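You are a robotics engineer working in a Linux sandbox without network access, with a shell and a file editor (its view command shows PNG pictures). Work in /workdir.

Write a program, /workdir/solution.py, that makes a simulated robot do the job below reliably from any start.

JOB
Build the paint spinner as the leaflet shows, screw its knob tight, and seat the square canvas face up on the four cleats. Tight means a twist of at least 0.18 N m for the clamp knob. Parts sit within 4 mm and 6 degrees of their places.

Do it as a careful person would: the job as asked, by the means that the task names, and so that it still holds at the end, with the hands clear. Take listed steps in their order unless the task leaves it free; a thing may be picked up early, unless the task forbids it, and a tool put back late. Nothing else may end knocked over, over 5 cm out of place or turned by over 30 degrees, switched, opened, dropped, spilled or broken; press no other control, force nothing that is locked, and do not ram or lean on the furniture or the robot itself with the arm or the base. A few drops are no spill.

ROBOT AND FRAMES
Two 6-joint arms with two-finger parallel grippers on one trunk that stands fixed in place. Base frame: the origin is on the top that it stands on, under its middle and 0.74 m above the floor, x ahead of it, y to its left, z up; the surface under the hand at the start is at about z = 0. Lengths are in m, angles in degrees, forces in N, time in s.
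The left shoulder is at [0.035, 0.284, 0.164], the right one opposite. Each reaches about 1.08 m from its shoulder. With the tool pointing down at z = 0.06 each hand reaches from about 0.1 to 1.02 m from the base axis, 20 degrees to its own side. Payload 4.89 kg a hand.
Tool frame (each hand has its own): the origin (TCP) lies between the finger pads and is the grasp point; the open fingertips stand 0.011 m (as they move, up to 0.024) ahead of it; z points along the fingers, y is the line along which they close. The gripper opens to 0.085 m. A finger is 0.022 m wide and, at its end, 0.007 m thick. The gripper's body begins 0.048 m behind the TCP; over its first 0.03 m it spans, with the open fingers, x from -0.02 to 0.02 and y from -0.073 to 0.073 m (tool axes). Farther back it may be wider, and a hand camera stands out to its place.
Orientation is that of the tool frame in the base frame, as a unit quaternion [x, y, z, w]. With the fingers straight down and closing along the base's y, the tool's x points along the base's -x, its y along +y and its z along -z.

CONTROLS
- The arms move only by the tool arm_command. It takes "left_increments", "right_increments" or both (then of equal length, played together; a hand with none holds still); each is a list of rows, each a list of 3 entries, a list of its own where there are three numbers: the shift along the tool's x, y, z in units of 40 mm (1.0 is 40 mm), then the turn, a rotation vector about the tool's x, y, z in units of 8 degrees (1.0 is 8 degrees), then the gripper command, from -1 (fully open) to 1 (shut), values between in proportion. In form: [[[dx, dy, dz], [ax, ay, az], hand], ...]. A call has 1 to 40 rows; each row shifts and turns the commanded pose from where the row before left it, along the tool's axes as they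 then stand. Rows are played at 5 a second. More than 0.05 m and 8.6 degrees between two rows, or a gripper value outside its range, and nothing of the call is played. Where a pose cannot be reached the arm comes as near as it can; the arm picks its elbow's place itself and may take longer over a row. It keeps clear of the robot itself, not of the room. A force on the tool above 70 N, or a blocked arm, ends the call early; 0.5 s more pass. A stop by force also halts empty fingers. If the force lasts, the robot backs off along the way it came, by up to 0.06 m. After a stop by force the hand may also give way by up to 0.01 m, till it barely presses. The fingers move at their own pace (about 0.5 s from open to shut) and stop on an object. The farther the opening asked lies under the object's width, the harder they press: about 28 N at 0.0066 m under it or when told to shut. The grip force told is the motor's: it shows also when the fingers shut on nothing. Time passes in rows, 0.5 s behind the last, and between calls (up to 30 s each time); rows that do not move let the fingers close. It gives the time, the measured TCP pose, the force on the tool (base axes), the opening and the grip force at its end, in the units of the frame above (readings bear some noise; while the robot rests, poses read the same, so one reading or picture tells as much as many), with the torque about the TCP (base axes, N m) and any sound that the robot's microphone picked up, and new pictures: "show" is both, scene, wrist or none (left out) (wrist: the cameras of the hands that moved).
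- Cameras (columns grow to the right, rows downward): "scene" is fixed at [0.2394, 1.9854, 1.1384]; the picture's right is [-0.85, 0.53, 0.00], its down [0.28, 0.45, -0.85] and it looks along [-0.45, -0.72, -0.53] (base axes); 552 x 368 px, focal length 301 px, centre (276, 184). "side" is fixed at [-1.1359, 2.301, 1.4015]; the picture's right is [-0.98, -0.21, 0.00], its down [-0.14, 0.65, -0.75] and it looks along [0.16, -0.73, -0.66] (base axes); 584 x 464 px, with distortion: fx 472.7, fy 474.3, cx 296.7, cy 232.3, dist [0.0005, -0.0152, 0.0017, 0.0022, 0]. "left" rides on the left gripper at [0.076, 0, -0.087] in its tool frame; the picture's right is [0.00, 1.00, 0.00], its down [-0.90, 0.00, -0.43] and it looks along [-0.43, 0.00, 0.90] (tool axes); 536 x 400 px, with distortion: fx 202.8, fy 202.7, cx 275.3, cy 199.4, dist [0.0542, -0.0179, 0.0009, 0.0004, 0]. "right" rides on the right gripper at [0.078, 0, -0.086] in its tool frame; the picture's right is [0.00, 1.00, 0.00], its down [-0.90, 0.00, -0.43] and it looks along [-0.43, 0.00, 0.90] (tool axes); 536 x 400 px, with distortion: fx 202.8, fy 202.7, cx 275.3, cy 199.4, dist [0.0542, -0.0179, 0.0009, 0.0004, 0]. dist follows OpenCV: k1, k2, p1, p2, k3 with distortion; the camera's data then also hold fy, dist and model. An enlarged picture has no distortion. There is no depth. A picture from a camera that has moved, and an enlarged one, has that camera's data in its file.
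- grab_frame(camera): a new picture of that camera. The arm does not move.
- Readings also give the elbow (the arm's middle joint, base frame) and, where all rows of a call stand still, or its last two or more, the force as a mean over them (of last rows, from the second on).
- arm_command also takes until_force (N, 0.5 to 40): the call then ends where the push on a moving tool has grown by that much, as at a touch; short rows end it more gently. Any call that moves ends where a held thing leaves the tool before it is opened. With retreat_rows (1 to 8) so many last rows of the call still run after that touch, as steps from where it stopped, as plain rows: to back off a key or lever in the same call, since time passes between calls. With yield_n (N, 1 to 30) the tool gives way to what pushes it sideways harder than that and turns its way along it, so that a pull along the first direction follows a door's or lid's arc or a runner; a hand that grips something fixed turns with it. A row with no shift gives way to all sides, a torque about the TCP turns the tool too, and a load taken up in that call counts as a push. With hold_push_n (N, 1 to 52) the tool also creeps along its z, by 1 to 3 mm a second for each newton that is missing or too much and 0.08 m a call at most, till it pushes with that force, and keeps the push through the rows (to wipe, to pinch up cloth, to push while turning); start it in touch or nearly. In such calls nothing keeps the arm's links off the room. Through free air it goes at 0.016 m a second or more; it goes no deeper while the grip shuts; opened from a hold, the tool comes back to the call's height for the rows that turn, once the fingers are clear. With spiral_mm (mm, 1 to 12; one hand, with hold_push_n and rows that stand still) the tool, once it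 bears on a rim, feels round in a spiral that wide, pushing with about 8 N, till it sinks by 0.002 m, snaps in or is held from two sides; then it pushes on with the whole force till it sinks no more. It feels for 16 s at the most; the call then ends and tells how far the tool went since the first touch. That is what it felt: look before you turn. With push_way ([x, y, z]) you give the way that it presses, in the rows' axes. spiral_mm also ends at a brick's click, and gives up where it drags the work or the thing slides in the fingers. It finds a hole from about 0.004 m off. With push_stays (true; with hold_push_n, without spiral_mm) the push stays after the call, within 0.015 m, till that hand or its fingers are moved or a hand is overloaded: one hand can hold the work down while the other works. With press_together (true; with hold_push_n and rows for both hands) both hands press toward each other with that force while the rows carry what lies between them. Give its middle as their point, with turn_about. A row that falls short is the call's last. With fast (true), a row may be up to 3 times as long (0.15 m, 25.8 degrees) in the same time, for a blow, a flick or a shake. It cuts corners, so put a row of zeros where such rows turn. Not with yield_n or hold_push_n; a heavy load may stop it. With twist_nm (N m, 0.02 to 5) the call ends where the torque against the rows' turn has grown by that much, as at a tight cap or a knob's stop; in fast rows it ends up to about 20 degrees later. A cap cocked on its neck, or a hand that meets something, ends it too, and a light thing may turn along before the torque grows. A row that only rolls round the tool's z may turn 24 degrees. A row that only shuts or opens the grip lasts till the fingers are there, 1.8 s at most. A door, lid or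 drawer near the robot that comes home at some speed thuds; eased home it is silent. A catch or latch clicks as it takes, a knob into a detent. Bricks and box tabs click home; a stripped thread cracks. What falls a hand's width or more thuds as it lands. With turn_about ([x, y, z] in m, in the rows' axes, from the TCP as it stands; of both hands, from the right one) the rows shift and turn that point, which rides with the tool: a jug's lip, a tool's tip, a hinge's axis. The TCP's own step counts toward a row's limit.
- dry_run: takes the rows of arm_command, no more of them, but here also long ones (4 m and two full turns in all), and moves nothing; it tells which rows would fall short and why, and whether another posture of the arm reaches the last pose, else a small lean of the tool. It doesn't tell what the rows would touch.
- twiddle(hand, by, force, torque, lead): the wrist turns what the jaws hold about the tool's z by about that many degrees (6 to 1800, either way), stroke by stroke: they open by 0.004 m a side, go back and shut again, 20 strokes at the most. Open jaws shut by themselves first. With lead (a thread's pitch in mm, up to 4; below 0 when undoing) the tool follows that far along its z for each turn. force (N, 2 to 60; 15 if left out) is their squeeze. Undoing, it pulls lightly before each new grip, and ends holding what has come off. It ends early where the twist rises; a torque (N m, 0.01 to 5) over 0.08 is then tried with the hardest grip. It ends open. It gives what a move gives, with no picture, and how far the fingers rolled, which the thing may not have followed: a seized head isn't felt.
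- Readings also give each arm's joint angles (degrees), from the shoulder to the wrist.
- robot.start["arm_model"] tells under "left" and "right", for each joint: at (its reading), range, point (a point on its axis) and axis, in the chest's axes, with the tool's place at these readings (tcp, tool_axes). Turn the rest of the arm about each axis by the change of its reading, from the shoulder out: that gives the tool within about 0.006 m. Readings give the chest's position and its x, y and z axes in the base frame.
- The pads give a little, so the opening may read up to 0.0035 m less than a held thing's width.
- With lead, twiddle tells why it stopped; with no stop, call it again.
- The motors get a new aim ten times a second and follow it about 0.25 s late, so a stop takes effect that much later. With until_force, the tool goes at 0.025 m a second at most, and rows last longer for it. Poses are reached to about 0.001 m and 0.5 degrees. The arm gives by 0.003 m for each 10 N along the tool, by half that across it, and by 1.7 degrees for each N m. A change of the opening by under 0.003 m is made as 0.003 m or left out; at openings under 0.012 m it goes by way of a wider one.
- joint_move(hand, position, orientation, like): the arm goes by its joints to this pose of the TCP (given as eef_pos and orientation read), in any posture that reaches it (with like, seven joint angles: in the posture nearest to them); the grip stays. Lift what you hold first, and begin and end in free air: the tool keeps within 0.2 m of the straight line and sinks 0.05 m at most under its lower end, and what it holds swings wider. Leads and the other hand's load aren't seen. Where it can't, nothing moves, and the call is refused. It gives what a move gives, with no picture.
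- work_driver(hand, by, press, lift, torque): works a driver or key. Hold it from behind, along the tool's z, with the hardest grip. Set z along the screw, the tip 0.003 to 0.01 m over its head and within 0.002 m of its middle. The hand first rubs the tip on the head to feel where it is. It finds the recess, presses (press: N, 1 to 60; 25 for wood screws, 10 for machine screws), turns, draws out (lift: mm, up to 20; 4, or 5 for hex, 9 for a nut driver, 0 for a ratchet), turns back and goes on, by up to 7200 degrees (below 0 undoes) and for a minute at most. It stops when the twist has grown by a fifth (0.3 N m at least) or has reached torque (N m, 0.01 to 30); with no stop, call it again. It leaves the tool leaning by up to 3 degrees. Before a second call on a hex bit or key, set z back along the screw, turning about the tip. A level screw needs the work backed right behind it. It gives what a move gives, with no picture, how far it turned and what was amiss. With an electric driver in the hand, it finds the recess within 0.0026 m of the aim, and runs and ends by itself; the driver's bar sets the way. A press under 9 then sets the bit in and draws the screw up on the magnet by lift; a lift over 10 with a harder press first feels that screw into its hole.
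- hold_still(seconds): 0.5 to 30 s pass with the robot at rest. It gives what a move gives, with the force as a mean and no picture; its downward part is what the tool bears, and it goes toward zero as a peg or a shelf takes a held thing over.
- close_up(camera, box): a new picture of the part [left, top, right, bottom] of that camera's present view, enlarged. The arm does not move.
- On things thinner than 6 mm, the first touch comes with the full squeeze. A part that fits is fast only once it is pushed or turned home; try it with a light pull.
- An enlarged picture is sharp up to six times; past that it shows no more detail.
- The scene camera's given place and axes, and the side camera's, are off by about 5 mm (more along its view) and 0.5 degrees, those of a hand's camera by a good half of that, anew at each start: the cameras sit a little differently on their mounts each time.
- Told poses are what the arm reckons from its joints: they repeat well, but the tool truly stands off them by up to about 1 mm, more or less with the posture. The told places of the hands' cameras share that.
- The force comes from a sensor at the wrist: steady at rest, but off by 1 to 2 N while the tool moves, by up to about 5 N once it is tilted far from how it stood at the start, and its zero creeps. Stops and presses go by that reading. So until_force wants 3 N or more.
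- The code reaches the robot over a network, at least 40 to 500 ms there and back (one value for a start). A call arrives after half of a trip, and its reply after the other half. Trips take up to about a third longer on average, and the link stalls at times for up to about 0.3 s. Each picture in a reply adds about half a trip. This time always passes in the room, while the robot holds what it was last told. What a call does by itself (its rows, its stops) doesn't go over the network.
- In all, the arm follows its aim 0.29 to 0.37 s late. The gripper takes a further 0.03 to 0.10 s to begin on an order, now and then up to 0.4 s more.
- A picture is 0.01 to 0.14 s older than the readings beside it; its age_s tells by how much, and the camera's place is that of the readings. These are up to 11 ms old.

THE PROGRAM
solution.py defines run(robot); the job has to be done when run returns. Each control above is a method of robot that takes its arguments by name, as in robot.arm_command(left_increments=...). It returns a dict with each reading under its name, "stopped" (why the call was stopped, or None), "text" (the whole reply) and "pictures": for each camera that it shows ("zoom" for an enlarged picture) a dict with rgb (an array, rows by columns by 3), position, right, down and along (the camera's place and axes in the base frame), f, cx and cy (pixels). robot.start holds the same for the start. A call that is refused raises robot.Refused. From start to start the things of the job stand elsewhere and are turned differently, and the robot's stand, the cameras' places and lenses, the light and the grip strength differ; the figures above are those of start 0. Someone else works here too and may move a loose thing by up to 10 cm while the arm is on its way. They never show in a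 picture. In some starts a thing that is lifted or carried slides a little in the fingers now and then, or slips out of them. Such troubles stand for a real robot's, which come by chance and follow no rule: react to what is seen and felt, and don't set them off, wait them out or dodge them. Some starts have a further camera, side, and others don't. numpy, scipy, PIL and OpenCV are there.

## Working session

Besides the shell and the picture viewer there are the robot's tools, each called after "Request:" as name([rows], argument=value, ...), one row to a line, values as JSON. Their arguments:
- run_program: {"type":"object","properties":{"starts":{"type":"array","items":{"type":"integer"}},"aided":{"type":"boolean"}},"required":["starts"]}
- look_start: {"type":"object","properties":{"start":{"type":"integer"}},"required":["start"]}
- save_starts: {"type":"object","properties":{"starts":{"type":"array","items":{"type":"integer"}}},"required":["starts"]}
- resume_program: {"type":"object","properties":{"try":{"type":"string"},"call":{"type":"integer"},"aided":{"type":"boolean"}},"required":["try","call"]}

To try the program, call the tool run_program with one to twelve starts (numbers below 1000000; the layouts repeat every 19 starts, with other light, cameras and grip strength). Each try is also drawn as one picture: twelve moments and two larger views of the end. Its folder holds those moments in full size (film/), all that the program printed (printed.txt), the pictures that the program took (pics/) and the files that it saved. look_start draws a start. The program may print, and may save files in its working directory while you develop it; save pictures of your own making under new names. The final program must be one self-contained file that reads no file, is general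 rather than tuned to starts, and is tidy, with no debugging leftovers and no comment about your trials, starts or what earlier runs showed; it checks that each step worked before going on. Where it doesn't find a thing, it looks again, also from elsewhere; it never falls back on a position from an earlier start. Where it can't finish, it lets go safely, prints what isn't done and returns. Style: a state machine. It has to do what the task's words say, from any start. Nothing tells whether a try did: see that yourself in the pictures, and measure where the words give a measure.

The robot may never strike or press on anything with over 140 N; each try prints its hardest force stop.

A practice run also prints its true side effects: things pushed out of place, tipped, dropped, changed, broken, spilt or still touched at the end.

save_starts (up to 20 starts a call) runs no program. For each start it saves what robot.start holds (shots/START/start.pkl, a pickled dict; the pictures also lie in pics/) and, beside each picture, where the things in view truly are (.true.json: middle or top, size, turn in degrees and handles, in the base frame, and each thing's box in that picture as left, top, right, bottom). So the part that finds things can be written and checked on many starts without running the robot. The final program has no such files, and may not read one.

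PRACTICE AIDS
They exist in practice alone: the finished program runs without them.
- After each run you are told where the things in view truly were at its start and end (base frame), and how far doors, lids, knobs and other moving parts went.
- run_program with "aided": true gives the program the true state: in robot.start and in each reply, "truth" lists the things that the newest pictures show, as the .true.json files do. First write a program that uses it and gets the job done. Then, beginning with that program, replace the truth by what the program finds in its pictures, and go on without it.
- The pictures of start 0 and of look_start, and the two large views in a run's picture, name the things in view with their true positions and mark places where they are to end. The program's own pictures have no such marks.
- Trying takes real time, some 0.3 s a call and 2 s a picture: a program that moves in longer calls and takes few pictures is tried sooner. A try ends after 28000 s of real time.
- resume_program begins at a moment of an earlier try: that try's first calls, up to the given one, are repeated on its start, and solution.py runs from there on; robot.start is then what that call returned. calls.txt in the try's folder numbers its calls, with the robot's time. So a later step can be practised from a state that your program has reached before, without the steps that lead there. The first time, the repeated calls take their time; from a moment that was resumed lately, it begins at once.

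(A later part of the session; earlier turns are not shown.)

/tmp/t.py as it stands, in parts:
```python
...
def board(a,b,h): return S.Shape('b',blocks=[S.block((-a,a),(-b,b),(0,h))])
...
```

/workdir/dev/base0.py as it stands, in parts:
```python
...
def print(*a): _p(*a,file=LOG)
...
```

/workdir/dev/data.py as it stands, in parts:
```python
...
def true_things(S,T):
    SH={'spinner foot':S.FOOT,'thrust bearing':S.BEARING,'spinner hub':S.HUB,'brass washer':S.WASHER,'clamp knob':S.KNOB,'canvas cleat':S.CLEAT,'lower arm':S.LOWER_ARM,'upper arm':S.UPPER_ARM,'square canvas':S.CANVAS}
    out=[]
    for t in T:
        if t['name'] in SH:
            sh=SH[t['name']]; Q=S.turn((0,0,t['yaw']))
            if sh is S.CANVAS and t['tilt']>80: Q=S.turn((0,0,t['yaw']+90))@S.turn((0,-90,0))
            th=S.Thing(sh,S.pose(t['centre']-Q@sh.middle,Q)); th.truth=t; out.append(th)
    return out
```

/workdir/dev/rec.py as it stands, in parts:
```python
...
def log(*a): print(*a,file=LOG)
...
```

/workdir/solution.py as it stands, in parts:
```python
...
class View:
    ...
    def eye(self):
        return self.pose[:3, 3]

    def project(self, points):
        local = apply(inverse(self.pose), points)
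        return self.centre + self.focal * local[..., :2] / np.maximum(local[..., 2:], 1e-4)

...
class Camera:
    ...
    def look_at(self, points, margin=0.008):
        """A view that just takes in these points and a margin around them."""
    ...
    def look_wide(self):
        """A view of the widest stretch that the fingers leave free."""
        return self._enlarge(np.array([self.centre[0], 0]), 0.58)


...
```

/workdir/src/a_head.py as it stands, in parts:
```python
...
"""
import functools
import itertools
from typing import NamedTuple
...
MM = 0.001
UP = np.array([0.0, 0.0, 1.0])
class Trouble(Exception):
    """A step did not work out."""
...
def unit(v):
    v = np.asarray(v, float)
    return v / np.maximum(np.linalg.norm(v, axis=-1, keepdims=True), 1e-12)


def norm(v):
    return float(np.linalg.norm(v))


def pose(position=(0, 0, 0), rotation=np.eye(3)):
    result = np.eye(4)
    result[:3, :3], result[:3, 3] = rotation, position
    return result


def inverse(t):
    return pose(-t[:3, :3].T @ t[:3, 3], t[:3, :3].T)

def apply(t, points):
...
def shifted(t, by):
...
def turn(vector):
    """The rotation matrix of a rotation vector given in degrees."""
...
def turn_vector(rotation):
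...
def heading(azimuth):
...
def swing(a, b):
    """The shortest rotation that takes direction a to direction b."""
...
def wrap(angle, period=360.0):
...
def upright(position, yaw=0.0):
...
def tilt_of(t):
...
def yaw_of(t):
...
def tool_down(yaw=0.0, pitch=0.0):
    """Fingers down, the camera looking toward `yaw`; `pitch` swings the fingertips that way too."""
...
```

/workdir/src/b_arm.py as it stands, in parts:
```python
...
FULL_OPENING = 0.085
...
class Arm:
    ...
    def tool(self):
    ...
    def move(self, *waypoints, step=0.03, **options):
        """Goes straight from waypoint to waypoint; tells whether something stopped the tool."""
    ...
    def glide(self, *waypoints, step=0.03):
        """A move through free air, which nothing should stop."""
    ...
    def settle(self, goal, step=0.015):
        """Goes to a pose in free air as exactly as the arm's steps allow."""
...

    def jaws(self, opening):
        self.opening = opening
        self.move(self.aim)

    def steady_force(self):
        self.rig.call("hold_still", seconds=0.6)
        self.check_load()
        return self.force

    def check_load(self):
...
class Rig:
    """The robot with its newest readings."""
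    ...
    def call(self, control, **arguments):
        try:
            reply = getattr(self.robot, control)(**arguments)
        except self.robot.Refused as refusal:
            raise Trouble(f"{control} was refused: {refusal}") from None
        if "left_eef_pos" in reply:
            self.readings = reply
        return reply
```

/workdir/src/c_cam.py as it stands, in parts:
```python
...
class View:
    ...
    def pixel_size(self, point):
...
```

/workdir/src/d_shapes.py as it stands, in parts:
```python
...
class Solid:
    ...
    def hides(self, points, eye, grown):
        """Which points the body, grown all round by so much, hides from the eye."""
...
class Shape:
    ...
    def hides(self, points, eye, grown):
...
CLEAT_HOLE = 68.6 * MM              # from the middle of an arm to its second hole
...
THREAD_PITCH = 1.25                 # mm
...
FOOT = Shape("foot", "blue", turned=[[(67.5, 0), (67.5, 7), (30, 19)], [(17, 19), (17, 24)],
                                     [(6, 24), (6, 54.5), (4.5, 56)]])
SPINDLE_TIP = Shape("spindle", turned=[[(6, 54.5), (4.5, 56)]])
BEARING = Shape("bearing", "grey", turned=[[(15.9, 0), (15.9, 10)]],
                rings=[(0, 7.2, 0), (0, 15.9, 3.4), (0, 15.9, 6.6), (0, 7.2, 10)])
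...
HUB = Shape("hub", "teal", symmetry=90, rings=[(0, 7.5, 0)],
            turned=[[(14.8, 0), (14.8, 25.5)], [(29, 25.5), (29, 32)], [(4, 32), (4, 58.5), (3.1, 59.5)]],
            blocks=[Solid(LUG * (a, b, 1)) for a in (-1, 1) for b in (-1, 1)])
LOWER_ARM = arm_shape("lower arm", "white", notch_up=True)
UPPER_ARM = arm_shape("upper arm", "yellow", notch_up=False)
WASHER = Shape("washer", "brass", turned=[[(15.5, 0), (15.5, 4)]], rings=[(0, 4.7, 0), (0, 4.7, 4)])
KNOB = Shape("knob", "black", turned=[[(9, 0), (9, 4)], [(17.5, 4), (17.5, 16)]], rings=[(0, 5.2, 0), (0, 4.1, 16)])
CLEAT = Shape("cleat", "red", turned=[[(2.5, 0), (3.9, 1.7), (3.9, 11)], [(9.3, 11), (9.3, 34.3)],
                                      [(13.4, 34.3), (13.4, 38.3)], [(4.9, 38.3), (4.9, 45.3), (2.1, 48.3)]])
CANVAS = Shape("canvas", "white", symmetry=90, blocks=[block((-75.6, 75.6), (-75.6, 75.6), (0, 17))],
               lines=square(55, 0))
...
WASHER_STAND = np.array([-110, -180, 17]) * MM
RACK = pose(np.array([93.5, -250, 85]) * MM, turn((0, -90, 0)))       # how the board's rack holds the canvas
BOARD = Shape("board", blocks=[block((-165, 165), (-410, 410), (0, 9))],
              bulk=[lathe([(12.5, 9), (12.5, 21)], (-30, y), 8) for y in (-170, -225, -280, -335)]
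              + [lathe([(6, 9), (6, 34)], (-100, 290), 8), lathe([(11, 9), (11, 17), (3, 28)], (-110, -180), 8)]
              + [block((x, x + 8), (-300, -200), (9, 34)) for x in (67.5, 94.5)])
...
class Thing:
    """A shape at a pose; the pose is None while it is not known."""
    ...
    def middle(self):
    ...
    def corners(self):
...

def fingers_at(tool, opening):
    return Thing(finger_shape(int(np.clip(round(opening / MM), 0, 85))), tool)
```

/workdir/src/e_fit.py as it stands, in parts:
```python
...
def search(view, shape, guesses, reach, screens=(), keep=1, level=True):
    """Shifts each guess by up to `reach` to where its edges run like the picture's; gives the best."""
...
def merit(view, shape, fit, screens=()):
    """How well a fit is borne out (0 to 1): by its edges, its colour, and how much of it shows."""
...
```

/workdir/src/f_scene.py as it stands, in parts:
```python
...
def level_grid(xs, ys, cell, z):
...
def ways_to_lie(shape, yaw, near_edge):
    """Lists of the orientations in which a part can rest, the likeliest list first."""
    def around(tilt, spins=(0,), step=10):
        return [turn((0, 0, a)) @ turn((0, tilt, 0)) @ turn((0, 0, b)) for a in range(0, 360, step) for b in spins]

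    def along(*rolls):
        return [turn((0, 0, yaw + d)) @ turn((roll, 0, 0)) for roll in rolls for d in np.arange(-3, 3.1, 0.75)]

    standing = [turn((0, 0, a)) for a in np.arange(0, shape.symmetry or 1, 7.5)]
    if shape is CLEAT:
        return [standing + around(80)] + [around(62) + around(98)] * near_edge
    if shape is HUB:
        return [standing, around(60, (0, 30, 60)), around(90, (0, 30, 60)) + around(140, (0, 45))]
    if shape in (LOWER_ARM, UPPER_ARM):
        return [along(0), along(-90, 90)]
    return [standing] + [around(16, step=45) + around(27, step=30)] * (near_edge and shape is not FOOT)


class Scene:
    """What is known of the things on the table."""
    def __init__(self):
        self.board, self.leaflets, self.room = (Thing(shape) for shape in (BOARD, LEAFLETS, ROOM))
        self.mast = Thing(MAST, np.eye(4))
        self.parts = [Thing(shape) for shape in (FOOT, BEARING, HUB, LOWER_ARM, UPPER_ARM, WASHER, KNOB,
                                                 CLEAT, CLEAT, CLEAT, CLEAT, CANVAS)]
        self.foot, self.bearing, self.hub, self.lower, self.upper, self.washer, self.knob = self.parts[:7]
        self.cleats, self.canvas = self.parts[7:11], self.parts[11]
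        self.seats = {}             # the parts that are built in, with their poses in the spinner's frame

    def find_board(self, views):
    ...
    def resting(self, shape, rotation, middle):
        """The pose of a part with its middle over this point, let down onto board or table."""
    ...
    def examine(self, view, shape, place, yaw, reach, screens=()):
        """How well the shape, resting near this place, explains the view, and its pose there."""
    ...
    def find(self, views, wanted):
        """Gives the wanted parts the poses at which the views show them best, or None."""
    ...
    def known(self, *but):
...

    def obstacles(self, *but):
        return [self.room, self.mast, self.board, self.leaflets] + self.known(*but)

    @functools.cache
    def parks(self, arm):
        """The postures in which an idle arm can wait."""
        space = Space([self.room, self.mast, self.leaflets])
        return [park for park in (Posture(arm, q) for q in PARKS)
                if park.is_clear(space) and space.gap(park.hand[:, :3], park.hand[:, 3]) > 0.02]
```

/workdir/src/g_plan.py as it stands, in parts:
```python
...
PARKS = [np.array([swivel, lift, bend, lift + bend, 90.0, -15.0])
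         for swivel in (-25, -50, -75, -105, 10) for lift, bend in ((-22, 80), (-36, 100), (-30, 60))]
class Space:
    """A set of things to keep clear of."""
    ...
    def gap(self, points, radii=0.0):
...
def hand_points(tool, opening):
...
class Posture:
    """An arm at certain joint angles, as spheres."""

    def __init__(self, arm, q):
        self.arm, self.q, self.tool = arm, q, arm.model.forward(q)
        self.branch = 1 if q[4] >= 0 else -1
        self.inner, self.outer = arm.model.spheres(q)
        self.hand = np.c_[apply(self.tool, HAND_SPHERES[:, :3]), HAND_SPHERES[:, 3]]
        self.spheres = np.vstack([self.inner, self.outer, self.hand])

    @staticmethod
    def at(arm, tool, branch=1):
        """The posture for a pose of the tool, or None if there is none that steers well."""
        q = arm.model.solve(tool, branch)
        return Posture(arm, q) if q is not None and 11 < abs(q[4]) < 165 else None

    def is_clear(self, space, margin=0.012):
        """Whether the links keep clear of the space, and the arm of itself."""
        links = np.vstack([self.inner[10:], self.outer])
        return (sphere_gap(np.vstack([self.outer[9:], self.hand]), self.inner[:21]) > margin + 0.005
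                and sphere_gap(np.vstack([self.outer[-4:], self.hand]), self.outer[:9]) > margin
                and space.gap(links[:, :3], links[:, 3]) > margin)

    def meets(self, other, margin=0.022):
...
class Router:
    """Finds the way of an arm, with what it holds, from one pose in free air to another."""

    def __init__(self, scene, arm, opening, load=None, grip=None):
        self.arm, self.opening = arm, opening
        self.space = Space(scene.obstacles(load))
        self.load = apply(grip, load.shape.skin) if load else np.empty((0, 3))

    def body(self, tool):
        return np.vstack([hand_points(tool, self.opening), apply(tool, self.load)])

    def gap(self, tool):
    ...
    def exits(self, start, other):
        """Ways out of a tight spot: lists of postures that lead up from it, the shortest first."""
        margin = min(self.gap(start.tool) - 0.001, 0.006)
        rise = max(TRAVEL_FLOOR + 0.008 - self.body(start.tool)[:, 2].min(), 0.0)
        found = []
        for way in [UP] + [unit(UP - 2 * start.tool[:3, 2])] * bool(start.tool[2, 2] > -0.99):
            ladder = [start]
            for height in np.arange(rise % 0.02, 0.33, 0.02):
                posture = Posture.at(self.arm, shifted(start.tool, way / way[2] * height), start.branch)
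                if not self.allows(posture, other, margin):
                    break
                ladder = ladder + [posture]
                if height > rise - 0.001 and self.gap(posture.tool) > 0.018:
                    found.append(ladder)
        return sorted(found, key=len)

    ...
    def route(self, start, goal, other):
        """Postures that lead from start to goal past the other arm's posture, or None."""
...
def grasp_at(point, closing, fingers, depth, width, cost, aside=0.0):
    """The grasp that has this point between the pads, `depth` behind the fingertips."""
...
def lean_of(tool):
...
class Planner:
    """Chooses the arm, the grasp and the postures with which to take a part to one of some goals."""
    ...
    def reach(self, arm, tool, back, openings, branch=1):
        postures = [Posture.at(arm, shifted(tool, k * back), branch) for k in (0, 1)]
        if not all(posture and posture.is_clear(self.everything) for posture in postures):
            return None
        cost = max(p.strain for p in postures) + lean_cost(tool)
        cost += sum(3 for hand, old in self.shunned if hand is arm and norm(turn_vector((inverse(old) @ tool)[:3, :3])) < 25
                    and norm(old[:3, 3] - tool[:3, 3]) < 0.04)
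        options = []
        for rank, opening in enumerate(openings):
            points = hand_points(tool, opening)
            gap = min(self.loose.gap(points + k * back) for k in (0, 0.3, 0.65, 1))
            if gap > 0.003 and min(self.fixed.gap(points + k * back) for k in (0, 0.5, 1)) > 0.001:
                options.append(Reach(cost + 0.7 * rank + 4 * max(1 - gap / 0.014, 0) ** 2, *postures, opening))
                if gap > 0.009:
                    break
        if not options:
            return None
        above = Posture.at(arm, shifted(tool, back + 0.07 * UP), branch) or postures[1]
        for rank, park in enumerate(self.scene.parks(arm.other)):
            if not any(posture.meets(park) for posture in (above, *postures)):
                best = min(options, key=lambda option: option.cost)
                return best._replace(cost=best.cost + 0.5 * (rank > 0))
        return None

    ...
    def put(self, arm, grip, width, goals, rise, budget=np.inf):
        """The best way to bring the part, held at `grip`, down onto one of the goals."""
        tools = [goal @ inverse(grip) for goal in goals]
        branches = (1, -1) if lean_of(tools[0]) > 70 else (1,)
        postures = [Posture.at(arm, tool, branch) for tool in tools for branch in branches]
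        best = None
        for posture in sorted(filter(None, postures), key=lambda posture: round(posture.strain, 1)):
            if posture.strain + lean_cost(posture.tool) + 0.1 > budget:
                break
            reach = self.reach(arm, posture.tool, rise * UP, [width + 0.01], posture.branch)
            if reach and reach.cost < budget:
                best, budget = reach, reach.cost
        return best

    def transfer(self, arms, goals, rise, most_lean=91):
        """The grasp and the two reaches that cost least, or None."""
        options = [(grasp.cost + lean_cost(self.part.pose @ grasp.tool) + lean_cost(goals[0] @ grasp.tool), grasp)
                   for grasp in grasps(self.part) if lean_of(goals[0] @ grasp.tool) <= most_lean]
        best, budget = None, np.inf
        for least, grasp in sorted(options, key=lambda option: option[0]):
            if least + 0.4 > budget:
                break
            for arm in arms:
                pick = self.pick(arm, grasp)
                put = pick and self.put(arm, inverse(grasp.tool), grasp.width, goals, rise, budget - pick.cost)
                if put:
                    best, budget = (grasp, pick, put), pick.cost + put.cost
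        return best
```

```bash
cd /workdir && python3 - <<'E'
import re
def sub(f,a,b,n=1):
    s=open(f).read(); assert s.count(a)>=1,(f,a); open(f,'w').write(s.replace(a,b) if n==0 else s.replace(a,b,n))
sub('src/a_head.py','import functools\n','import enum\nimport functools\n')
sub('src/b_arm.py','''    def jaws(self, opening):''','''    def swing_to(self, tool, joints):
        """Goes by the joints, as it must where the wrist passes through its straight posture."""
        reply = self.rig.call("joint_move", hand=self.name, position=tool[:3, 3].tolist(),
                              orientation=Rotation.from_matrix(tool[:3, :3]).as_quat().tolist(),
                              like=np.insert(joints, 2, 0.0).tolist())
        self.aim = self.tool
        self.check_load()
        if reply["stopped"]:
            raise Trouble(f"the {self.name} arm was stopped on its way")

    def jaws(self, opening):''')
sub('src/b_arm.py','''            self.readings = reply
''','''            self.readings = reply
            for arm in self.arms:
                if arm.load:
                    arm.load.pose = arm.tool @ arm.grip
''')
sub('src/d_shapes.py','''def fingers_at(tool, opening):''','''class Group:
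    """Things that keep their places to each other, to be fitted as one shape."""

    def __init__(self, things):
        self.things, self.middle = things, things[0].middle

    def outline(self, eye):
        pieces = []
        for thing in self.things:
            points, tangents = thing.shape.outline(apply(inverse(thing.pose), eye))
            piece = np.c_[apply(thing.pose, points), tangents @ thing.pose[:3, :3].T]
            for other in self.things:
                if other is not thing:
                    piece = piece[~other.hides(piece[:, :3], eye, -0.06 * MM)]
            pieces.append(piece)
        return np.hsplit(np.vstack(pieces), 2)


def most_like(shape, place, model):
    """Of the poses in which a shape looks just as at `place`, the one turned most like `model`."""
    relative = place[:3, :3].T @ model[:3, :3]
    spin = np.degrees(np.arctan2(relative[1, 0] - relative[0, 1], relative[0, 0] + relative[1, 1]))
    return place @ upright((0, 0, 0), spin - wrap(spin, shape.symmetry) if shape.symmetry else spin)


def fingers_at(tool, opening):''')
sub('src/f_scene.py','''    if shape in (LOWER_ARM, UPPER_ARM):
        return [along(0), along(-90, 90)]
''','''    if shape in (LOWER_ARM, UPPER_ARM):
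        return [along(0), along(-90, 90)]
    if shape is CANVAS:
        return [along(90)]
''')
sub('src/d_shapes.py','''turn((0, -90, 0)))       #''','''turn((0, 0, -90)) @ turn((90, 0, 0)))       #''')
sub('src/f_scene.py','''        self.seats = {}  ''','''        self.spinner = None         # under the middle of the foot, with x along the lower arm
        self.parks = {}             # for each arm, the postures in which it can wait
        self.seats = {}  ''')
s=open('src/f_scene.py').read()
s=s[:s.index('    def obstacles(self')]+'''    def obstacles(self, *but):
        fixtures = (self.room, self.mast, self.board, self.leaflets)
        return [thing for thing in fixtures if thing.pose is not None] + self.known(*but)

    def place_spinner(self, place):
        self.spinner = place
        for part, seat in self.seats.items():
            part.pose = place @ seat
'''
open('src/f_scene.py','w').write(s)
sub('src/g_plan.py','self.scene.parks(arm.other)','self.scene.parks[arm.other]')
sub('src/g_plan.py','''    def is_clear(self, space''','''    @staticmethod
    def of(arm):
        return Posture.at(arm, arm.aim, arm.branch) or Posture(arm, arm.joints)

    def is_clear(self, space''')
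sub('src/g_plan.py','''    def __init__(self, scene, arm, opening, load=None, grip=None):
        self.arm, self.opening = arm, opening
        self.space = Space(scene.obstacles(load))
        self.load = apply(grip, load.shape.skin) if load else np.empty((0, 3))''','''    def __init__(self, scene, arm):
        self.arm = arm
        self.space = Space(scene.obstacles(arm.load))
        self.load = apply(arm.grip, arm.load.shape.skin) if arm.load else np.empty((0, 3))''')
sub('src/g_plan.py','hand_points(tool, self.opening), apply','hand_points(tool, self.arm.width), apply')
sub('src/g_plan.py','''    found = []
    for hold, azimuth in itertools''','''    found = []
    if part.shape is CLEAT and tilt_of(part.pose) > 45:
        found = [grasp_at(CLEAT.middle, side * UP, heading(azimuth), 0.005, CLEAT.height, 3.0)
                 for side in (-1, 1) for azimuth in azimuths]
    for hold, azimuth in itertools''')
E
cat > src/h_pilot.py <<'E'


# --------------------------------------------------------------------------------- moving and looking

class Pilot:
    """Brings the arms from place to place without touching anything."""

    def __init__(self, scene):
        self.scene = scene

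    def choose_parks(self, arms):
        space = Space([self.scene.room, self.scene.mast, self.scene.leaflets])
        for arm in arms:
            self.scene.parks[arm] = [park for park in (Posture(arm, q) for q in PARKS)
                                     if park.is_clear(space) and space.gap(park.hand[:, :3], park.hand[:, 3]) > 0.02]

    @staticmethod
    def follow(route):
        steps = [(a, b) for a, b in zip(route, route[1:])]
        for singular, stretch in itertools.groupby(steps, lambda step: min(abs(p.q[4]) for p in step) < 10):
            postures = [b for _, b in stretch]
            if singular:
                postures[-1].arm.swing_to(postures[-1].tool, postures[-1].q)
            else:
                postures[-1].arm.glide(*[posture.tool for posture in postures], step=0.045)

    def go(self, goal, then=(), make_room=True):
        """Moves an arm to a posture, with room for those in `then`; tells whether there was a way."""
        arm, other = goal.arm, goal.arm.other
        start, waiting = Posture.of(arm), Posture.of(other)
        router, other_router = Router(self.scene, arm), Router(self.scene, other)
        for park in [waiting] + self.scene.parks.get(other, []) * make_room:
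            if any(posture.meets(park) for posture in (goal, *then)):
                continue
            way = router.route(start, goal, park)
            aside = way and ([park] if park is waiting else other_router.route(waiting, park, start))
            if aside:
                self.follow(aside)
                self.follow(way)
                return True
        return False

    def park(self, arm):
        return any(self.go(park, make_room=False) for park in self.scene.parks.get(arm, []))

    def travel(self, goal, *then):
        if not (self.go(goal, then) or self.park(goal.arm) and self.go(goal, then)):
            raise Trouble(f"there is no free way for the {goal.arm.name} arm")

    def visit(self, arm, tool):
        """Goes to a place to look from, if there is room for it."""
        posture = Posture.at(arm, tool)
        router = Router(self.scene, arm)
        return bool(posture) and posture.is_clear(router.space) and router.gap(tool) > 0.015 and self.go(posture)


LOOKOUTS = ((0.47, 0.33, -12), (0.34, 0.33, -30), (0.27, 0.08, -25), (0.45, 0.08, -12))     # x, y, pitch
FURTHER_LOOKOUTS = ((0.52, 0.2, 5), (0.5, 0.5, 0), (0.36, 0.52, -15), (0.25, 0.2, -15), (0.52, -0.03, 5))
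SPINDLE_VIEWS = ((0, (70, 0, 200)), (-100, (50, 70, 170)), (-100, (10, 0, 120)),    # yaw, the tip in the tool frame
                 (0, (20, 0, 60)), (100, (10, 0, 120)), (100, (50, -70, 170)))


class Lookout:
    """Keeps the scene up to date with the hand cameras."""

    def __init__(self, rig, scene, pilot):
        self.arms, self.scene, self.pilot = rig.arms, scene, pilot

    @staticmethod
    def overhead(arm):
        return pose((0.42, 0.38 * arm.model.side, 0.36), tool_down())

    def sweep(self, lookouts, height=0.34):
        """Wide views of the table from these places, and from their mirror images."""
        views = []
        for arm in self.arms:
            if not arm.load:
                arm.jaws(FULL_OPENING)
            for x, y, pitch in lookouts:
                if self.pilot.visit(arm, pose((x, y * arm.model.side, height), tool_down(0, pitch))):
                    views.append(arm.camera.look_wide())
            self.pilot.visit(arm, self.overhead(arm))
        return views

    def calibrate(self, arm):
        """Finds how the camera truly sits, by looking at the spindle's tip from several sides."""
        foot, camera, seen = self.scene.foot, arm.camera, []
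        tip = apply(foot.pose, SPINDLE_TIP.middle)
        for yaw, offset in SPINDLE_VIEWS:
            rotation = tool_down(yaw - 45 * arm.model.side)
            if self.pilot.visit(arm, pose(tip - rotation @ offset * MM, rotation)):
                view = camera.look_at(tip, 0.015)
                guess = search(view, SPINDLE_TIP, search(view, FOOT, [foot.pose], 0.018), 0.004)[0]
                fit = Fit([view], SPINDLE_TIP, guess, (0.003, 0.003, 0.003, 0, 0, 0))
                if fit.share > 0.25:
                    seen.append((view, view.project(apply(fit.pose, SPINDLE_TIP.middle))))
        height = apply(self.scene.resting(FOOT, np.eye(3), foot.middle), SPINDLE_TIP.middle)[2]

        def misses(x):
            camera.correction = pose(x[3:6], turn(x[6:]))
            errors = [(view.project(x[:3]) - pixel) * view.pixel_size(x[:3]) / (0.12 * MM) for view, pixel in seen]
            return np.r_[np.ravel(errors), x[3:6] / (3 * MM), x[6:] / 0.25, (x[2] - height) / (0.3 * MM)]

        best = least_squares(misses, np.r_[tip, np.zeros(6)], x_scale=[MM] * 6 + [0.1] * 3).x
        if np.abs(misses(best)).max() > 6 or len(seen) < 4:
            camera.correction, foot.pose = np.eye(4), None
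            raise Trouble(f"the {arm.name} camera's views of the spindle disagree")
        foot.pose = pose(best[:3] - SPINDLE_TIP.middle)

    def inspect(self, arm, part):
        """Takes a close look at a loose part; where it is not found there, a wide one."""
        scene, before = self.scene, part.pose
        view = arm.camera.look_at(part.corners, 0.012)
        value, place = scene.examine(view, part.shape, part.middle, yaw_of(before), 0.01, scene.known(part))
        if value > 0.5:
            part.pose = most_like(part.shape, place, before)
            return True
        scene.find([arm.camera.look_wide()], [part])
        return False

    @staticmethod
    def gauge(arm):
        """Measures how the held part lies between the fingers."""
        part = arm.load
        near = part.corners.clip(arm.tool[:3, 3] - 0.09, arm.tool[:3, 3] + 0.09)
        view = arm.camera.look_at(part.corners if part.shape is CANVAS else near, 0.006)
        guesses = [part.pose] + search(view, part.shape, [part.pose], 0.008, level=False)
        fits = [Fit([view], part.shape, guess, (0.002, 0.001, 0.002, 1, 3, 1), axes=arm.tool[:3, :3])
                for guess in guesses]
        fit = fits[fits[1].share > fits[0].share + 0.05]
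        if fit.share < 0.35:
            raise Trouble(f"the {part.name} does not lie in the fingers as it should")
        part.pose, arm.grip = fit.pose, inverse(arm.tool) @ fit.pose

    def locate(self, arm, *also):
        """Measures where the spinner stands and how it is turned; gives the view that showed it."""
        scene = self.scene
        parts = [part for part in scene.seats if part not in (scene.foot, scene.bearing)] or [scene.foot]
        group = Group([Thing(part.shape, scene.seats[part]) for part in parts])
        radius = 0.08 if scene.lower in parts else 0.03
        ring = [radius * heading(a) + (0, 0, z) for a in range(0, 360, 45) for z in group.middle[2] + np.array((-0.005, 0.025))]
        view = arm.camera.look_at(np.vstack([apply(scene.spinner, ring)] + [thing.corners for thing in also]), 0.003)
        screens = scene.known(*parts)
        for reach, yaws in ((0.006, range(-6, 7, 2)), (0.03, range(-45, 45, 3))):
            guesses = [upright(scene.spinner[:3, 3], yaw_of(scene.spinner) + yaw) for yaw in yaws]
            guess = search(view, group, guesses if scene.hub in parts else [scene.spinner], reach, screens)[0]
            fit = Fit([view], group, guess, (0.003, 0.003, 0, 0, 0, 3 * (scene.hub in parts)), screens)
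            if fit.share > 0.45:
                scene.place_spinner(fit.pose)
                return view
        scene.foot.pose = None
        raise Trouble("the spinner is not where it was")

    def is_seated(self, view, part, seat):
        """Whether the part shows at its seat; its pose becomes the one at which it shows, or None."""
        place, screens = self.scene.spinner @ seat, self.scene.known(part)
        play = 0.002 if part.shape is CANVAS else 0.0005
        fits = [Fit([view], part.shape, shifted(place, rise * UP), (play, play, 0.002, 1, 1, 2), screens)
                for rise in np.arange(0, 0.03, 0.003)]
        merits = [merit(view, part.shape, fit) for fit in fits]
        fit = max(fits, key=lambda fit: fit.share + 0.08 * (fit is fits[0]))
        part.pose = fit.pose if fit.share > 0.45 else None
        return fit.share > 0.45 and norm(apply(fit.pose, part.shape.middle) - apply(place, part.shape.middle)) < 0.003
E
cat > src/i_job.py <<'E'


# ------------------------------------------------------------------------------------------- the job

class Step(NamedTuple):
    """One step of the leaflet."""
    shape: Shape
    seat: np.ndarray                # in the spinner's frame
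    entry: float                    # how far above its seat the part first meets the spinner
    fall: float = 0.0               # how far above its seat it is let go, where it must not be pressed


def step(shape, height, entry, fall=0.0, yaw=0.0, out=(0, 0, 0)):
    return Step(shape, upright(height * MM * UP + out, yaw), entry * MM, fall * MM)


LEAFLET = [step(BEARING, 24, 32), step(HUB, 34, 22), step(LOWER_ARM, 66, 27.5), step(UPPER_ARM, 66, 27.5, yaw=90),
           step(WASHER, 78, 15.5, fall=3.5), step(KNOB, 90.3, 3.2),
           *[step(CLEAT, 67, 11, fall=2, out=CLEAT_HOLE * heading(azimuth)) for azimuth in (0, 180, 90, 270)],
           step(CANVAS, 105.3, 10, fall=2, yaw=45)]
KNOB_HOME = upright(82 * MM * UP)   # where the knob sits once it is screwed down
KNOB_TORQUE = 0.3                   # N m, well over the 0.18 that count as tight
NUDGES = ((0, 0, 0), (0, 1, 0), (0, -1, 0), (1, 0, 0), (-1, 0, 0), (0, 0, 2), (0, 0, -2),    # mm, mm, degrees
          (1, 1, 0), (-1, 1, 0), (-1, -1, 0), (1, -1, 0))
MOST_TROUBLES = 10                  # at one step


class State(enum.Enum):
    START = enum.auto()
    SURVEY = enum.auto()
    PLAN = enum.auto()
    APPROACH = enum.auto()
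    GRASP = enum.auto()
    SET_ASIDE = enum.auto()
    CARRY = enum.auto()
    INSERT = enum.auto()
    CHECK = enum.auto()
    TIGHTEN = enum.auto()
    RECOVER = enum.auto()
    FINISH = enum.auto()
    GIVE_UP = enum.auto()
    END = enum.auto()


class Job:
    """The state machine: each state is the method of its name, which gives the next state."""

    def __init__(self, robot):
        self.rig, self.scene = Rig(robot), Scene()
        self.pilot = Pilot(self.scene)
        self.lookout = Lookout(self.rig, self.scene, self.pilot)
        self.uncalibrated = list(self.rig.arms)
        self.steps = list(LEAFLET)
        self.troubles = 0
        self.shunned = []           # the grasps that have failed at this step
        self.part = self.arm = self.grasp_plan = self.pick = self.put = None
        self.detour = False         # whether the part must first be laid down in a freer place

    def run(self):
        state = State.START
        while state is not State.END:
            try:
                state = getattr(self, state.name.lower())()
            except Trouble as trouble:
                print(f"{state.name}: {trouble}")
                self.troubles += 1
                state = State.RECOVER if self.troubles <= MOST_TROUBLES else State.GIVE_UP

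    # What the states share

    @property
    def step(self):
        return self.steps[0]

    @property
    def rise(self):
        return 0.04 if self.step.shape is CANVAS else 0.07

    def goals(self):
        place = shifted(self.scene.spinner @ self.step.seat, self.step.fall * UP)
        return [place @ upright((0, 0, 0), yaw) for yaw in range(0, 360, self.step.shape.symmetry or 15)]

    def spare_places(self, part):
        """Poses in which the part can be laid down in the freest place on the board."""
        scene = self.scene
        spots = apply(scene.board.pose, level_grid((-0.09, 0.06), (-0.3, 0.31), 0.02, 0.03).reshape(-1, 3))
        pegs = [apply(scene.board.pose, solid.corners) for solid in BOARD.solids[1:]]
        others = np.vstack(pegs + [apply(thing.pose, thing.shape.skin) for thing in scene.known(part)])
        room = np.minimum(cdist(spots[:, :2], others[:, :2]).min(1), 0.12)
        spot = spots[np.argmax(room - 0.1 * np.hypot(spots[:, 0] - 0.33, spots[:, 1]))]
        axis = part.pose[:3, 2]
        rest = turn(80 * unit(np.cross(UP, axis + (1e-6, 0, 0)))) @ UP if part.shape is CLEAT else UP
        attitude = swing(axis, rest) @ part.pose[:3, :3]
        return [scene.resting(part.shape, turn((0, 0, yaw)) @ attitude, spot) for yaw in range(0, 360, 30)]

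    def freest_yaw(self):
        """How to turn the cross so that it hangs least over the parts that are still to be fetched."""
        scene = self.scene
        later = np.vstack([part.corners for part in scene.known(scene.hub, scene.lower, scene.upper, *scene.seats)])

        def crowding(yaw):
            ends = [scene.spinner[:3, 3] + r * heading(yaw + a) for a in range(0, 360, 90) for r in (0.08, 0.12)]
            return np.exp(-cdist(np.array(ends)[:, :2], later[:, :2]).min() / 0.03) + abs(yaw - 45) / 2000

        return min(range(0, 90, 5), key=crowding)

    def let_go(self, opening, rise):
        arm = self.arm
        arm.load = None
        arm.jaws(opening)
        out = shifted(arm.aim, -0.04 * arm.aim[:3, 2] * (self.part.shape is CANVAS))
        arm.glide(out, out, shifted(out, rise * UP), step=0.015)

    def next_step(self):
        self.steps.pop(0)
        self.troubles, self.shunned = 0, []
        return State.PLAN if self.steps else State.FINISH

    # The states

    def start(self):
        for arm in self.rig.arms:
            arm.glide(self.lookout.overhead(arm), step=0.04)
        return State.SURVEY

    def survey(self):
        scene = self.scene
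        views = self.lookout.sweep(LOOKOUTS)
        if self.uncalibrated:
            scene.find_board(views)
            scene.find(views, [scene.foot, scene.canvas])
            self.pilot.choose_parks(self.rig.arms)
            while self.uncalibrated and scene.foot.pose is not None:
                self.lookout.calibrate(self.uncalibrated[0])
                self.uncalibrated.pop(0)
            scene.find_board(views)
        for further in (FURTHER_LOOKOUTS, None):
            scene.find(views, [part for part in scene.parts if part not in scene.seats and part is not scene.foot
                               and part not in (arm.load for arm in self.rig.arms) or part.pose is None])
            if len(scene.known()) == len(scene.parts) or not further:
                break
            views += self.lookout.sweep(further)
        if scene.foot.pose is None or self.uncalibrated:
            raise Trouble("the foot was not found")
        scene.seats[scene.foot] = np.eye(4)
        scene.place_spinner(upright(scene.foot.pose[:3, 3], 0 if scene.spinner is None else yaw_of(scene.spinner)))
        if not self.candidates():
            raise Trouble(f"the {self.step.shape.name} was not found")
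        return State.CARRY if self.arm and self.arm.load else State.PLAN

    def candidates(self):
        return [part for part in self.scene.known(*self.scene.seats) if part.shape is self.step.shape]

    def plan(self):
        scene, arms = self.scene, self.rig.arms
        if self.step.shape is KNOB and scene.knob in scene.seats:
            return State.TIGHTEN
        if not self.candidates():
            return State.SURVEY
        if self.step.shape is HUB:
            scene.place_spinner(upright(scene.spinner[:3, 3], self.freest_yaw()))
        for self.detour, dearest in ((False, 6), (False, 11), (True, np.inf), (False, np.inf)):
            for self.part in sorted(self.candidates(), key=lambda part: tilt_of(part.pose) > 45):
                goals = self.spare_places(self.part) if self.detour else self.goals()
                plan = Planner(scene, self.part, self.shunned).transfer(arms, goals, self.rise, dearest)
                if plan:
                    self.grasp_plan, self.pick, self.put = plan
                    self.arm = self.pick.there.arm
                    self.shunned.append((self.arm, self.pick.there.tool))
                    return State.APPROACH
        self.part.pose = None
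        raise Trouble(f"there is no way to take hold of the {self.part.name}")

    def approach(self):
        arm, pick = self.arm, self.pick
        arm.jaws(pick.opening)
        if not self.pilot.go(pick.hover, (pick.there, self.put.hover, self.put.there)):
            self.pilot.travel(pick.hover, pick.there)
        if not self.lookout.inspect(arm, self.part):
            raise Trouble(f"the {self.part.name} is not where it was")
        change = inverse(pick.there.tool) @ self.part.pose @ self.grasp_plan.tool
        if norm(change[:3, 3]) > 0.004 or norm(turn_vector(change[:3, :3])) > 7:
            self.shunned.pop()
            raise Trouble(f"the {self.part.name} lies otherwise than it seemed to")
        return State.GRASP

    def grasp(self):
        arm, part, pick = self.arm, self.part, self.pick
        there = part.pose @ self.grasp_plan.tool
        hover = shifted(there, pick.hover.tool[:3, 3] - pick.there.tool[:3, 3])
        arm.settle(hover)
        if arm.move(there, step=0.004, until_force=5) and norm(arm.tool[:3, 3] - there[:3, 3]) > 0.002:
            arm.glide(hover, step=0.015)
            raise Trouble(f"the fingers met something on their way to the {part.name}")
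        arm.jaws(0.0)
        if abs(arm.width + 0.001 - self.grasp_plan.width) > 0.003:
            arm.jaws(pick.opening)
            arm.glide(hover, step=0.015)
            raise Trouble(f"the fingers did not close on the {part.name} as they should")
        arm.load, arm.grip = part, inverse(arm.tool) @ part.pose
        if arm.move(shifted(there, 0.014 * UP), hover, step=0.005, until_force=12):
            raise Trouble(f"the {part.name} is caught on something")
        return State.SET_ASIDE if self.detour else State.CARRY

    def set_aside(self):
        arm = self.arm
        goals = [shifted(place, 0.002 * UP) for place in self.spare_places(self.part)]
        put = Planner(self.scene, self.part).put(arm, arm.grip, arm.width, goals, 0.05)
        if not put:
            raise Trouble(f"there is no place to lay the {self.part.name} down")
        self.pilot.travel(put.hover, put.there)
        arm.move(shifted(put.there.tool, -0.006 * UP), step=0.003, until_force=4)
        self.let_go(put.opening, 0.05)
        return State.PLAN

    def carry(self):
        arm = self.arm
        self.lookout.gauge(arm)
        self.put = Planner(self.scene, self.part).put(arm, arm.grip, arm.width, self.goals(), self.rise)
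        if not self.put:
            return State.SET_ASIDE
        self.pilot.travel(self.put.hover, self.put.there)
        return State.INSERT

    def insert(self):
        arm, part, step = self.arm, self.part, self.step
        self.lookout.gauge(arm)
        self.lookout.locate(arm)
        goal = most_like(part.shape, self.goals()[0], part.pose)
        there = goal @ inverse(arm.grip)
        arm.settle(shifted(there, (step.entry - step.fall + 0.005) * UP))
        home = self.ease_in(there) if part.shape in (CLEAT, CANVAS) else self.feel_in(goal)
        if not home:
            arm.glide(shifted(there, step.entry * UP), step=0.003)
            arm.glide(shifted(there, self.rise * UP), step=0.015)
            raise Trouble(f"the {part.name} did not go onto its seat")
        self.let_go(self.put.opening, self.rise)
        return State.CHECK

    def feel_in(self, goal):
        """Lowers the held part till it bears, nudging it where it catches; tells whether it got home."""
        arm = self.arm
        for x, y, spin in NUDGES:
            there = goal @ upright((x * MM, y * MM, 0), spin) @ inverse(arm.grip)
            level = shifted(there, UP * (arm.aim[2, 3] - there[2, 3]))
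            arm.move(level, shifted(there, -0.001 * UP), step=0.002, until_force=4)
            if arm.tool[2, 3] - there[2, 3] < 0.0015:
                return True
        return False

    def ease_in(self, there):
        """Lowers the held part into place without leaning on the cross; tells whether it hangs free."""
        arm = self.arm
        free = arm.steady_force()
        for height in (0.005, 0.0):
            arm.move(shifted(there, height * UP), step=0.002)
            if arm.steady_force()[2] - free[2] > 1.3:
                return False
        return True

    def check(self):
        scene, part = self.scene, self.part
        view = self.lookout.locate(self.arm, part)
        if not self.lookout.is_seated(view, part, self.step.seat):
            raise Trouble(f"the {part.name} does not sit in its place")
        scene.seats[part] = self.step.seat
        scene.place_spinner(scene.spinner)
        return State.TIGHTEN if part is scene.knob else self.next_step()

    def tighten(self):
        scene = self.scene
        worker, helper = self.stations()
        arm = worker.there.arm
        arm.jaws(worker.opening)
        self.pilot.travel(worker.hover, worker.there)
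        before = scene.spinner
        self.lookout.locate(arm)
        change = scene.spinner @ inverse(before)
        arm.other.jaws(helper.opening)
        if not self.pilot.go(helper.hover, make_room=False):
            raise Trouble("the other hand finds no way to the cross")
        try:
            arm.other.settle(change @ helper.hover.tool)
            if arm.other.move(change @ helper.there.tool, step=0.004, until_force=4):
                raise Trouble("the hand that is to hold the cross met something")
            arm.other.jaws(0.026)
            arm.settle(change @ worker.there.tool)
            tight = self.screw(arm)
        finally:
            for reach in (worker, helper):
                hand = reach.there.arm
                hand.jaws(reach.opening)
                hand.glide(shifted(hand.aim, reach.hover.tool[:3, 3] - reach.there.tool[:3, 3]), step=0.015)
        view = self.lookout.locate(arm)
        if not (self.lookout.is_seated(view, scene.knob, KNOB_HOME) and tight):
            raise Trouble("the knob is not screwed down tight")
        return self.next_step()

    def screw(self, arm):
        for _ in range(5):
            reply = self.rig.call("twiddle", hand=arm.name, by=1800, lead=THREAD_PITCH, torque=KNOB_TORQUE)
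            arm.aim, arm.opening = arm.tool, arm.width
            if reply["stopped"]:
                self.scene.seats[self.scene.knob] = KNOB_HOME
                return "torque asked for" in reply["stopped"]
        return False

    def stations(self):
        """How one hand comes down over the knob, and the other one over an end of the cross."""
        scene = self.scene
        planner = Planner(scene, None)
        knob = grasp_at(np.array([0, 0, 0.01]), heading(90), -UP, 0.005, 0.035, 0).tool
        over_knob = apply(scene.spinner @ scene.seats[scene.knob], knob[:3, 3])
        options = []
        for arm in self.rig.arms:
            rolls = [pose(over_knob, tool_down(yaw)) for yaw in range(0, 360, 20)]
            swept = list(filter(None, (Posture.at(arm, shifted(tool, z * UP)) for tool in rolls for z in (-0.008, 0.07))))
            workers = list(filter(None, (planner.reach(arm, tool, 0.07 * UP, [0.05]) for tool in rolls)))
            for azimuth, pitch in itertools.product(yaw_of(scene.spinner) + np.arange(0, 360, 90), (50, 60)):
                fingers = tool_down(azimuth + 180, pitch)
                tip = scene.spinner[:3, 3] + 0.107 * heading(azimuth) + 0.067 * UP
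                helper = planner.reach(arm.other, pose(tip - 0.023 * fingers[:, 2], fingers), -0.05 * fingers[:, 2], [0.045])
                if helper and not any(helper.there.meets(posture, 0.0) for posture in swept):
                    options += [(worker.cost + helper.cost + (arm is not self.arm), worker, helper) for worker in workers
                                if not helper.hover.meets(worker.hover, 0.03)]
        if not options:
            raise Trouble("there is no room for both hands at the spinner")
        return min(options, key=lambda option: option[0])[1:]

    def recover(self):
        arm = self.arm
        if arm and arm.load:
            self.rig.call("hold_still", seconds=1.0)
            if arm.width < 0.004:
                arm.load.pose = None
                arm.load = None
        if self.scene.spinner is None or self.scene.foot.pose is None:
            return State.SURVEY
        return State.CARRY if arm and arm.load else State.PLAN

    def finish(self):
        for arm in self.rig.arms:
            self.pilot.park(arm)
        print("The spinner is built, its knob is tight and the canvas is seated.")
        return State.END

    def give_up(self):
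        print("Not done:", ", ".join(step.shape.name for step in self.steps))
        return State.END


def run(robot):
    Job(robot).run()
E
python3 - <<'E'
f='/workdir/src/g_plan.py'; s=open(f).read()
s=s.replace("def transfer(self, arms, goals, rise, most_lean=91):","def transfer(self, arms, goals, rise, budget):").replace("<= most_lean]\n        best, budget = None, np.inf","< 92]\n        best = None")
open(f,'w').write(s)
E
cat > build.sh <<'E'
#!/bin/sh
# ./build.sh [dev] [extra files]
cd /workdir
if [ "$1" = dev ]; then shift; cat src/*.py dev/rec.py dev/trace.py "$@" > solution.py; else cat src/*.py > solution.py; fi
python3 -c "import ast;ast.parse(open('solution.py').read())" && wc -l solution.py
E
chmod +x build.sh
cat > dev/trace.py <<'E'
NAMES={'foot':'spinner foot','bearing':'thrust bearing','hub':'spinner hub','washer':'brass washer','knob':'clamp knob','cleat':'canvas cleat','canvas':'square canvas'}
FITS=[]; EV=open('events.pkl','wb')
_fit=Fit.__init__
def fit_init(self,*a,**k): _fit(self,*a,**k); FITS.append(self.share)
Fit.__init__=fit_init
def vs(part):
    if part.pose is None: return part.name+' None'
    L=[t for t in TRUTH.get('last',[]) if t['name']==NAMES.get(part.name,part.name)]
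    o='%s %s t%.0f y%.0f'%(part.name,(part.middle*1e3).round(1),tilt_of(part.pose),yaw_of(part.pose))
    if L:
        t=min(L,key=lambda t:norm(t['centre']-part.middle)); o+=' | err %s t%s y%s'%(((part.middle-t['centre'])*1e3).round(1),t['tilt'],t['yaw'])
    return o
def snap(sc,arms): return dict(board=sc.board.pose,poses=[p.pose for p in sc.parts],seats={sc.parts.index(p):s for p,s in sc.seats.items()},spinner=sc.spinner,arms={a.name:dict(tool=a.tool,aim=a.aim,q=a.joints,width=a.width,load=a.load and sc.parts.index(a.load),grip=a.grip) for a in arms})
def wrap_look(name):
    f=getattr(Lookout,name); static=isinstance(Lookout.__dict__[name],staticmethod)
    def g(self,*a,**k):
        TAG[0]=name; del FITS[:]; sc=self.scene; r='EXC'; n0=NV[0]; before=snap(sc,self.arms)
        part=next((x for x in a if isinstance(x,Thing)),None)
        if name=='gauge': part=a[0].load; g0=a[0].grip
        if name in('locate','calibrate'): part=sc.hub if sc.hub in sc.seats else sc.foot
        try: r=f(*a,**k) if static else f(self,*a,**k); return r
        finally:
            x=''
            if name=='gauge': x='d %s r %s w %.1f'%(((apply(a[0].grip,part.shape.middle)-apply(g0,part.shape.middle))*1e3).round(1),turn_vector(a[0].grip[:3,:3]@g0[:3,:3].T).round(1),a[0].width*1e3)
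            if part: log('   ',name,'v%d'%(NV[0]-1),'sh %.2f'%max(FITS+[0]),r if isinstance(r,(bool,np.bool_,str)) else '',vs(part),x)
            pickle.dump(dict(kind=name,v0=n0,v1=NV[0],part=part and sc.parts.index(part),before=before,after=snap(sc,self.arms),share=max(FITS+[0]),result=r if isinstance(r,(bool,np.bool_,str)) else None),EV); EV.flush()
    setattr(Lookout,name,g)
for n in('sweep','calibrate','inspect','gauge','locate','is_seated'): wrap_look(n)
def wrap_state(name):
    f=getattr(Job,name)
    def g(self):
        log(name.upper(),self.steps[0].shape.name if self.steps else '','#%d'%NC[0],'t%.0f'%self.rig.readings['time_s'],'cpu%.0f'%time.process_time())
        pickle.dump(dict(kind=name.upper(),call=NC[0],steps=len(self.steps),before=snap(self.scene,self.rig.arms)),EV); EV.flush()
        try: r=f(self)
        except Trouble as t: log('TROUBLE',name,t); raise
        except Exception: log(traceback.format_exc()); raise
        if name=='plan' and r is State.APPROACH: log('    plan',self.arm.name,'detour' if self.detour else '','cost %.1f+%.1f lean %d/%d w %d'%(self.pick.cost,self.put.cost,lean_of(self.pick.there.tool),lean_of(self.put.there.tool),self.grasp_plan.width*1e3),self.pick.there.q.round(),self.put.there.q.round())
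        if name=='survey': log('    ',[(p.name,None if p.pose is None else ((p.middle*1e3).round().astype(int).tolist(),int(tilt_of(p.pose)))) for p in self.scene.parts if p not in self.scene.seats])
        return r
    setattr(Job,name,g)
for s in State:
    if s is not State.END: wrap_state(s.name.lower())
E
./build.sh dev
```

```text
1889 solution.py
```

Request:
run_program(starts=[4,6], aided=true)

```text
start 4: the program ran to its end; ended at 815 s after 321 calls; force stops 0; side effects: none; picture: runs/017_start4/film.png
truly, at the start (base frame, m): spinner foot middle [0.32, 0.065, 0.037], turned -90.0 degrees; thrust bearing middle [0.238, 0.192, 0.014], turned -71.0 degrees; spinner hub middle [0.204, 0.37, 0.039], turned -35.0 degrees; lower arm middle [0.346, 0.432, 0.015], turned 75.0 degrees; upper arm middle [0.445, 0.376, 0.015], turned -86.0 degrees; brass washer middle [0.245, -0.115, 0.019], turned -90.0 degrees; canvas cleat middle [0.461, 0.167, 0.033], turned -105.0 degrees; canvas cleat middle [0.402, -0.254, 0.033], turned 4.0 degrees; canvas cleat middle [0.494, -0.184, 0.033], turned -19.0 degrees; canvas cleat middle [0.375, -0.308, 0.033], turned 175.0 degrees; square canvas middle [0.44, -0.185, 0.085], turned -90.0 degrees; clamp knob middle [0.206, 0.042, 0.017], turned -63.0 degrees; mailer leaflet middle [0.624, 0.585, 0.133], turned -90.0 degrees; spinner leaflet middle [0.63, 0.065, 0.133], turned -90.0 degrees; spinner board middle [0.355, 0.065, 0.017], turned -90.0 degrees
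truly, at the end (base frame, m): spinner foot middle [0.32, 0.065, 0.037], turned -90.0 degrees; thrust bearing middle [0.32, 0.065, 0.038], turned -62.0 degrees; spinner hub middle [0.32, 0.065, 0.073], turned 150.0 degrees; lower arm middle [0.32, 0.065, 0.081], turned 60.0 degrees; upper arm middle [0.321, 0.065, 0.081], turned -30.0 degrees; brass washer middle [0.32, 0.066, 0.089], turned -107.0 degrees; canvas cleat middle [0.461, 0.167, 0.033], turned -105.0 degrees; canvas cleat middle [0.402, -0.254, 0.033], turned 4.0 degrees; canvas cleat middle [0.494, -0.184, 0.033], turned -19.0 degrees; canvas cleat middle [0.375, -0.308, 0.033], turned 175.0 degrees; square canvas middle [0.44, -0.185, 0.085], turned -90.0 degrees; clamp knob middle [0.206, 0.042, 0.017], turned -63.0 degrees; mailer leaflet middle [0.624, 0.585, 0.133], turned -90.0 degrees
CHECK: the washer does not sit in its place
PLAN: there is no way to take hold of the washer
PLAN: there is no way to take hold of the washer
PLAN: there is no way to take hold of the washer
PLAN: there is no way to take hold of the washer
PLAN: there is no way to take hold of the washer
PLAN: there is no way to take hold of the washer
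PLAN: there is no way to take hold of the washer
PLAN: there is no way to take hold of the washer
PLAN: there is no way to take hold of the washer
PLAN: there is no way to take hold of the washer
Not done: washer, knob, cleat, cleat, cleat, cleat, canvas

start 6: the program ran to its end; ended at 1204 s after 507 calls; force stops 0; side effects: sp hub is still touched; picture: runs/017_start6/film.png
truly, at the start (base frame, m): spinner foot middle [0.425, 0.055, 0.037], turned -18.0 degrees; thrust bearing middle [0.253, 0.179, 0.014], turned -2.0 degrees; spinner hub middle [0.194, 0.356, 0.039], turned -55.0 degrees; lower arm middle [0.335, 0.329, 0.015], turned -90.0 degrees; upper arm middle [0.41, 0.39, 0.015], turned -89.0 degrees; canvas cleat middle [0.384, -0.148, 0.033], turned 106.0 degrees; canvas cleat middle [0.388, -0.195, 0.033], turned 80.0 degrees; canvas cleat middle [0.408, -0.318, 0.033], turned 14.0 degrees; canvas cleat middle [0.336, -0.238, 0.033], turned -156.0 degrees; square canvas middle [0.43, -0.186, 0.085], turned -90.0 degrees; clamp knob middle [0.269, -0.332, 0.017], turned -99.0 degrees; spinner leaflet middle [0.635, 0.043, 0.133], turned -89.0 degrees; mailer leaflet middle [0.624, 0.585, 0.133], turned -90.0 degrees; spinner board middle [0.345, 0.064, 0.017], turned -90.0 degrees
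truly, at the end (base frame, m): spinner foot middle [0.425, 0.055, 0.037], turned -18.0 degrees; thrust bearing middle [0.425, 0.055, 0.038], turned -9.0 degrees; spinner hub middle [0.42, 0.381, 0.334], turned -1.0 degrees; lower arm middle [0.335, 0.329, 0.015], turned -90.0 degrees; upper arm middle [0.41, 0.39, 0.015], turned -89.0 degrees; brass washer middle [0.235, -0.116, 0.019], turned -90.0 degrees; canvas cleat middle [0.384, -0.148, 0.033], turned 106.0 degrees; canvas cleat middle [0.388, -0.195, 0.033], turned 80.0 degrees; canvas cleat middle [0.408, -0.318, 0.033], turned 14.0 degrees; canvas cleat middle [0.336, -0.238, 0.033], turned -156.0 degrees; square canvas middle [0.43, -0.186, 0.085], turned -90.0 degrees; clamp knob middle [0.269, -0.332, 0.017], turned -99.0 degrees; mailer leaflet middle [0.624, 0.585, 0.133], turned -90.0 degrees
INSERT: the spinner is not where it was
SURVEY: the foot was not found
SURVEY: the foot was not found
SURVEY: the foot was not found
SURVEY: the foot was not found
SURVEY: the foot was not found
SURVEY: the foot was not found
SURVEY: the foot was not found
SURVEY: the foot was not found
SURVEY: the foot was not found
SURVEY: the foot was not found
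Not done: hub, lower arm, upper arm, washer, knob, cleat, cleat, cleat, cleat, canvas
```

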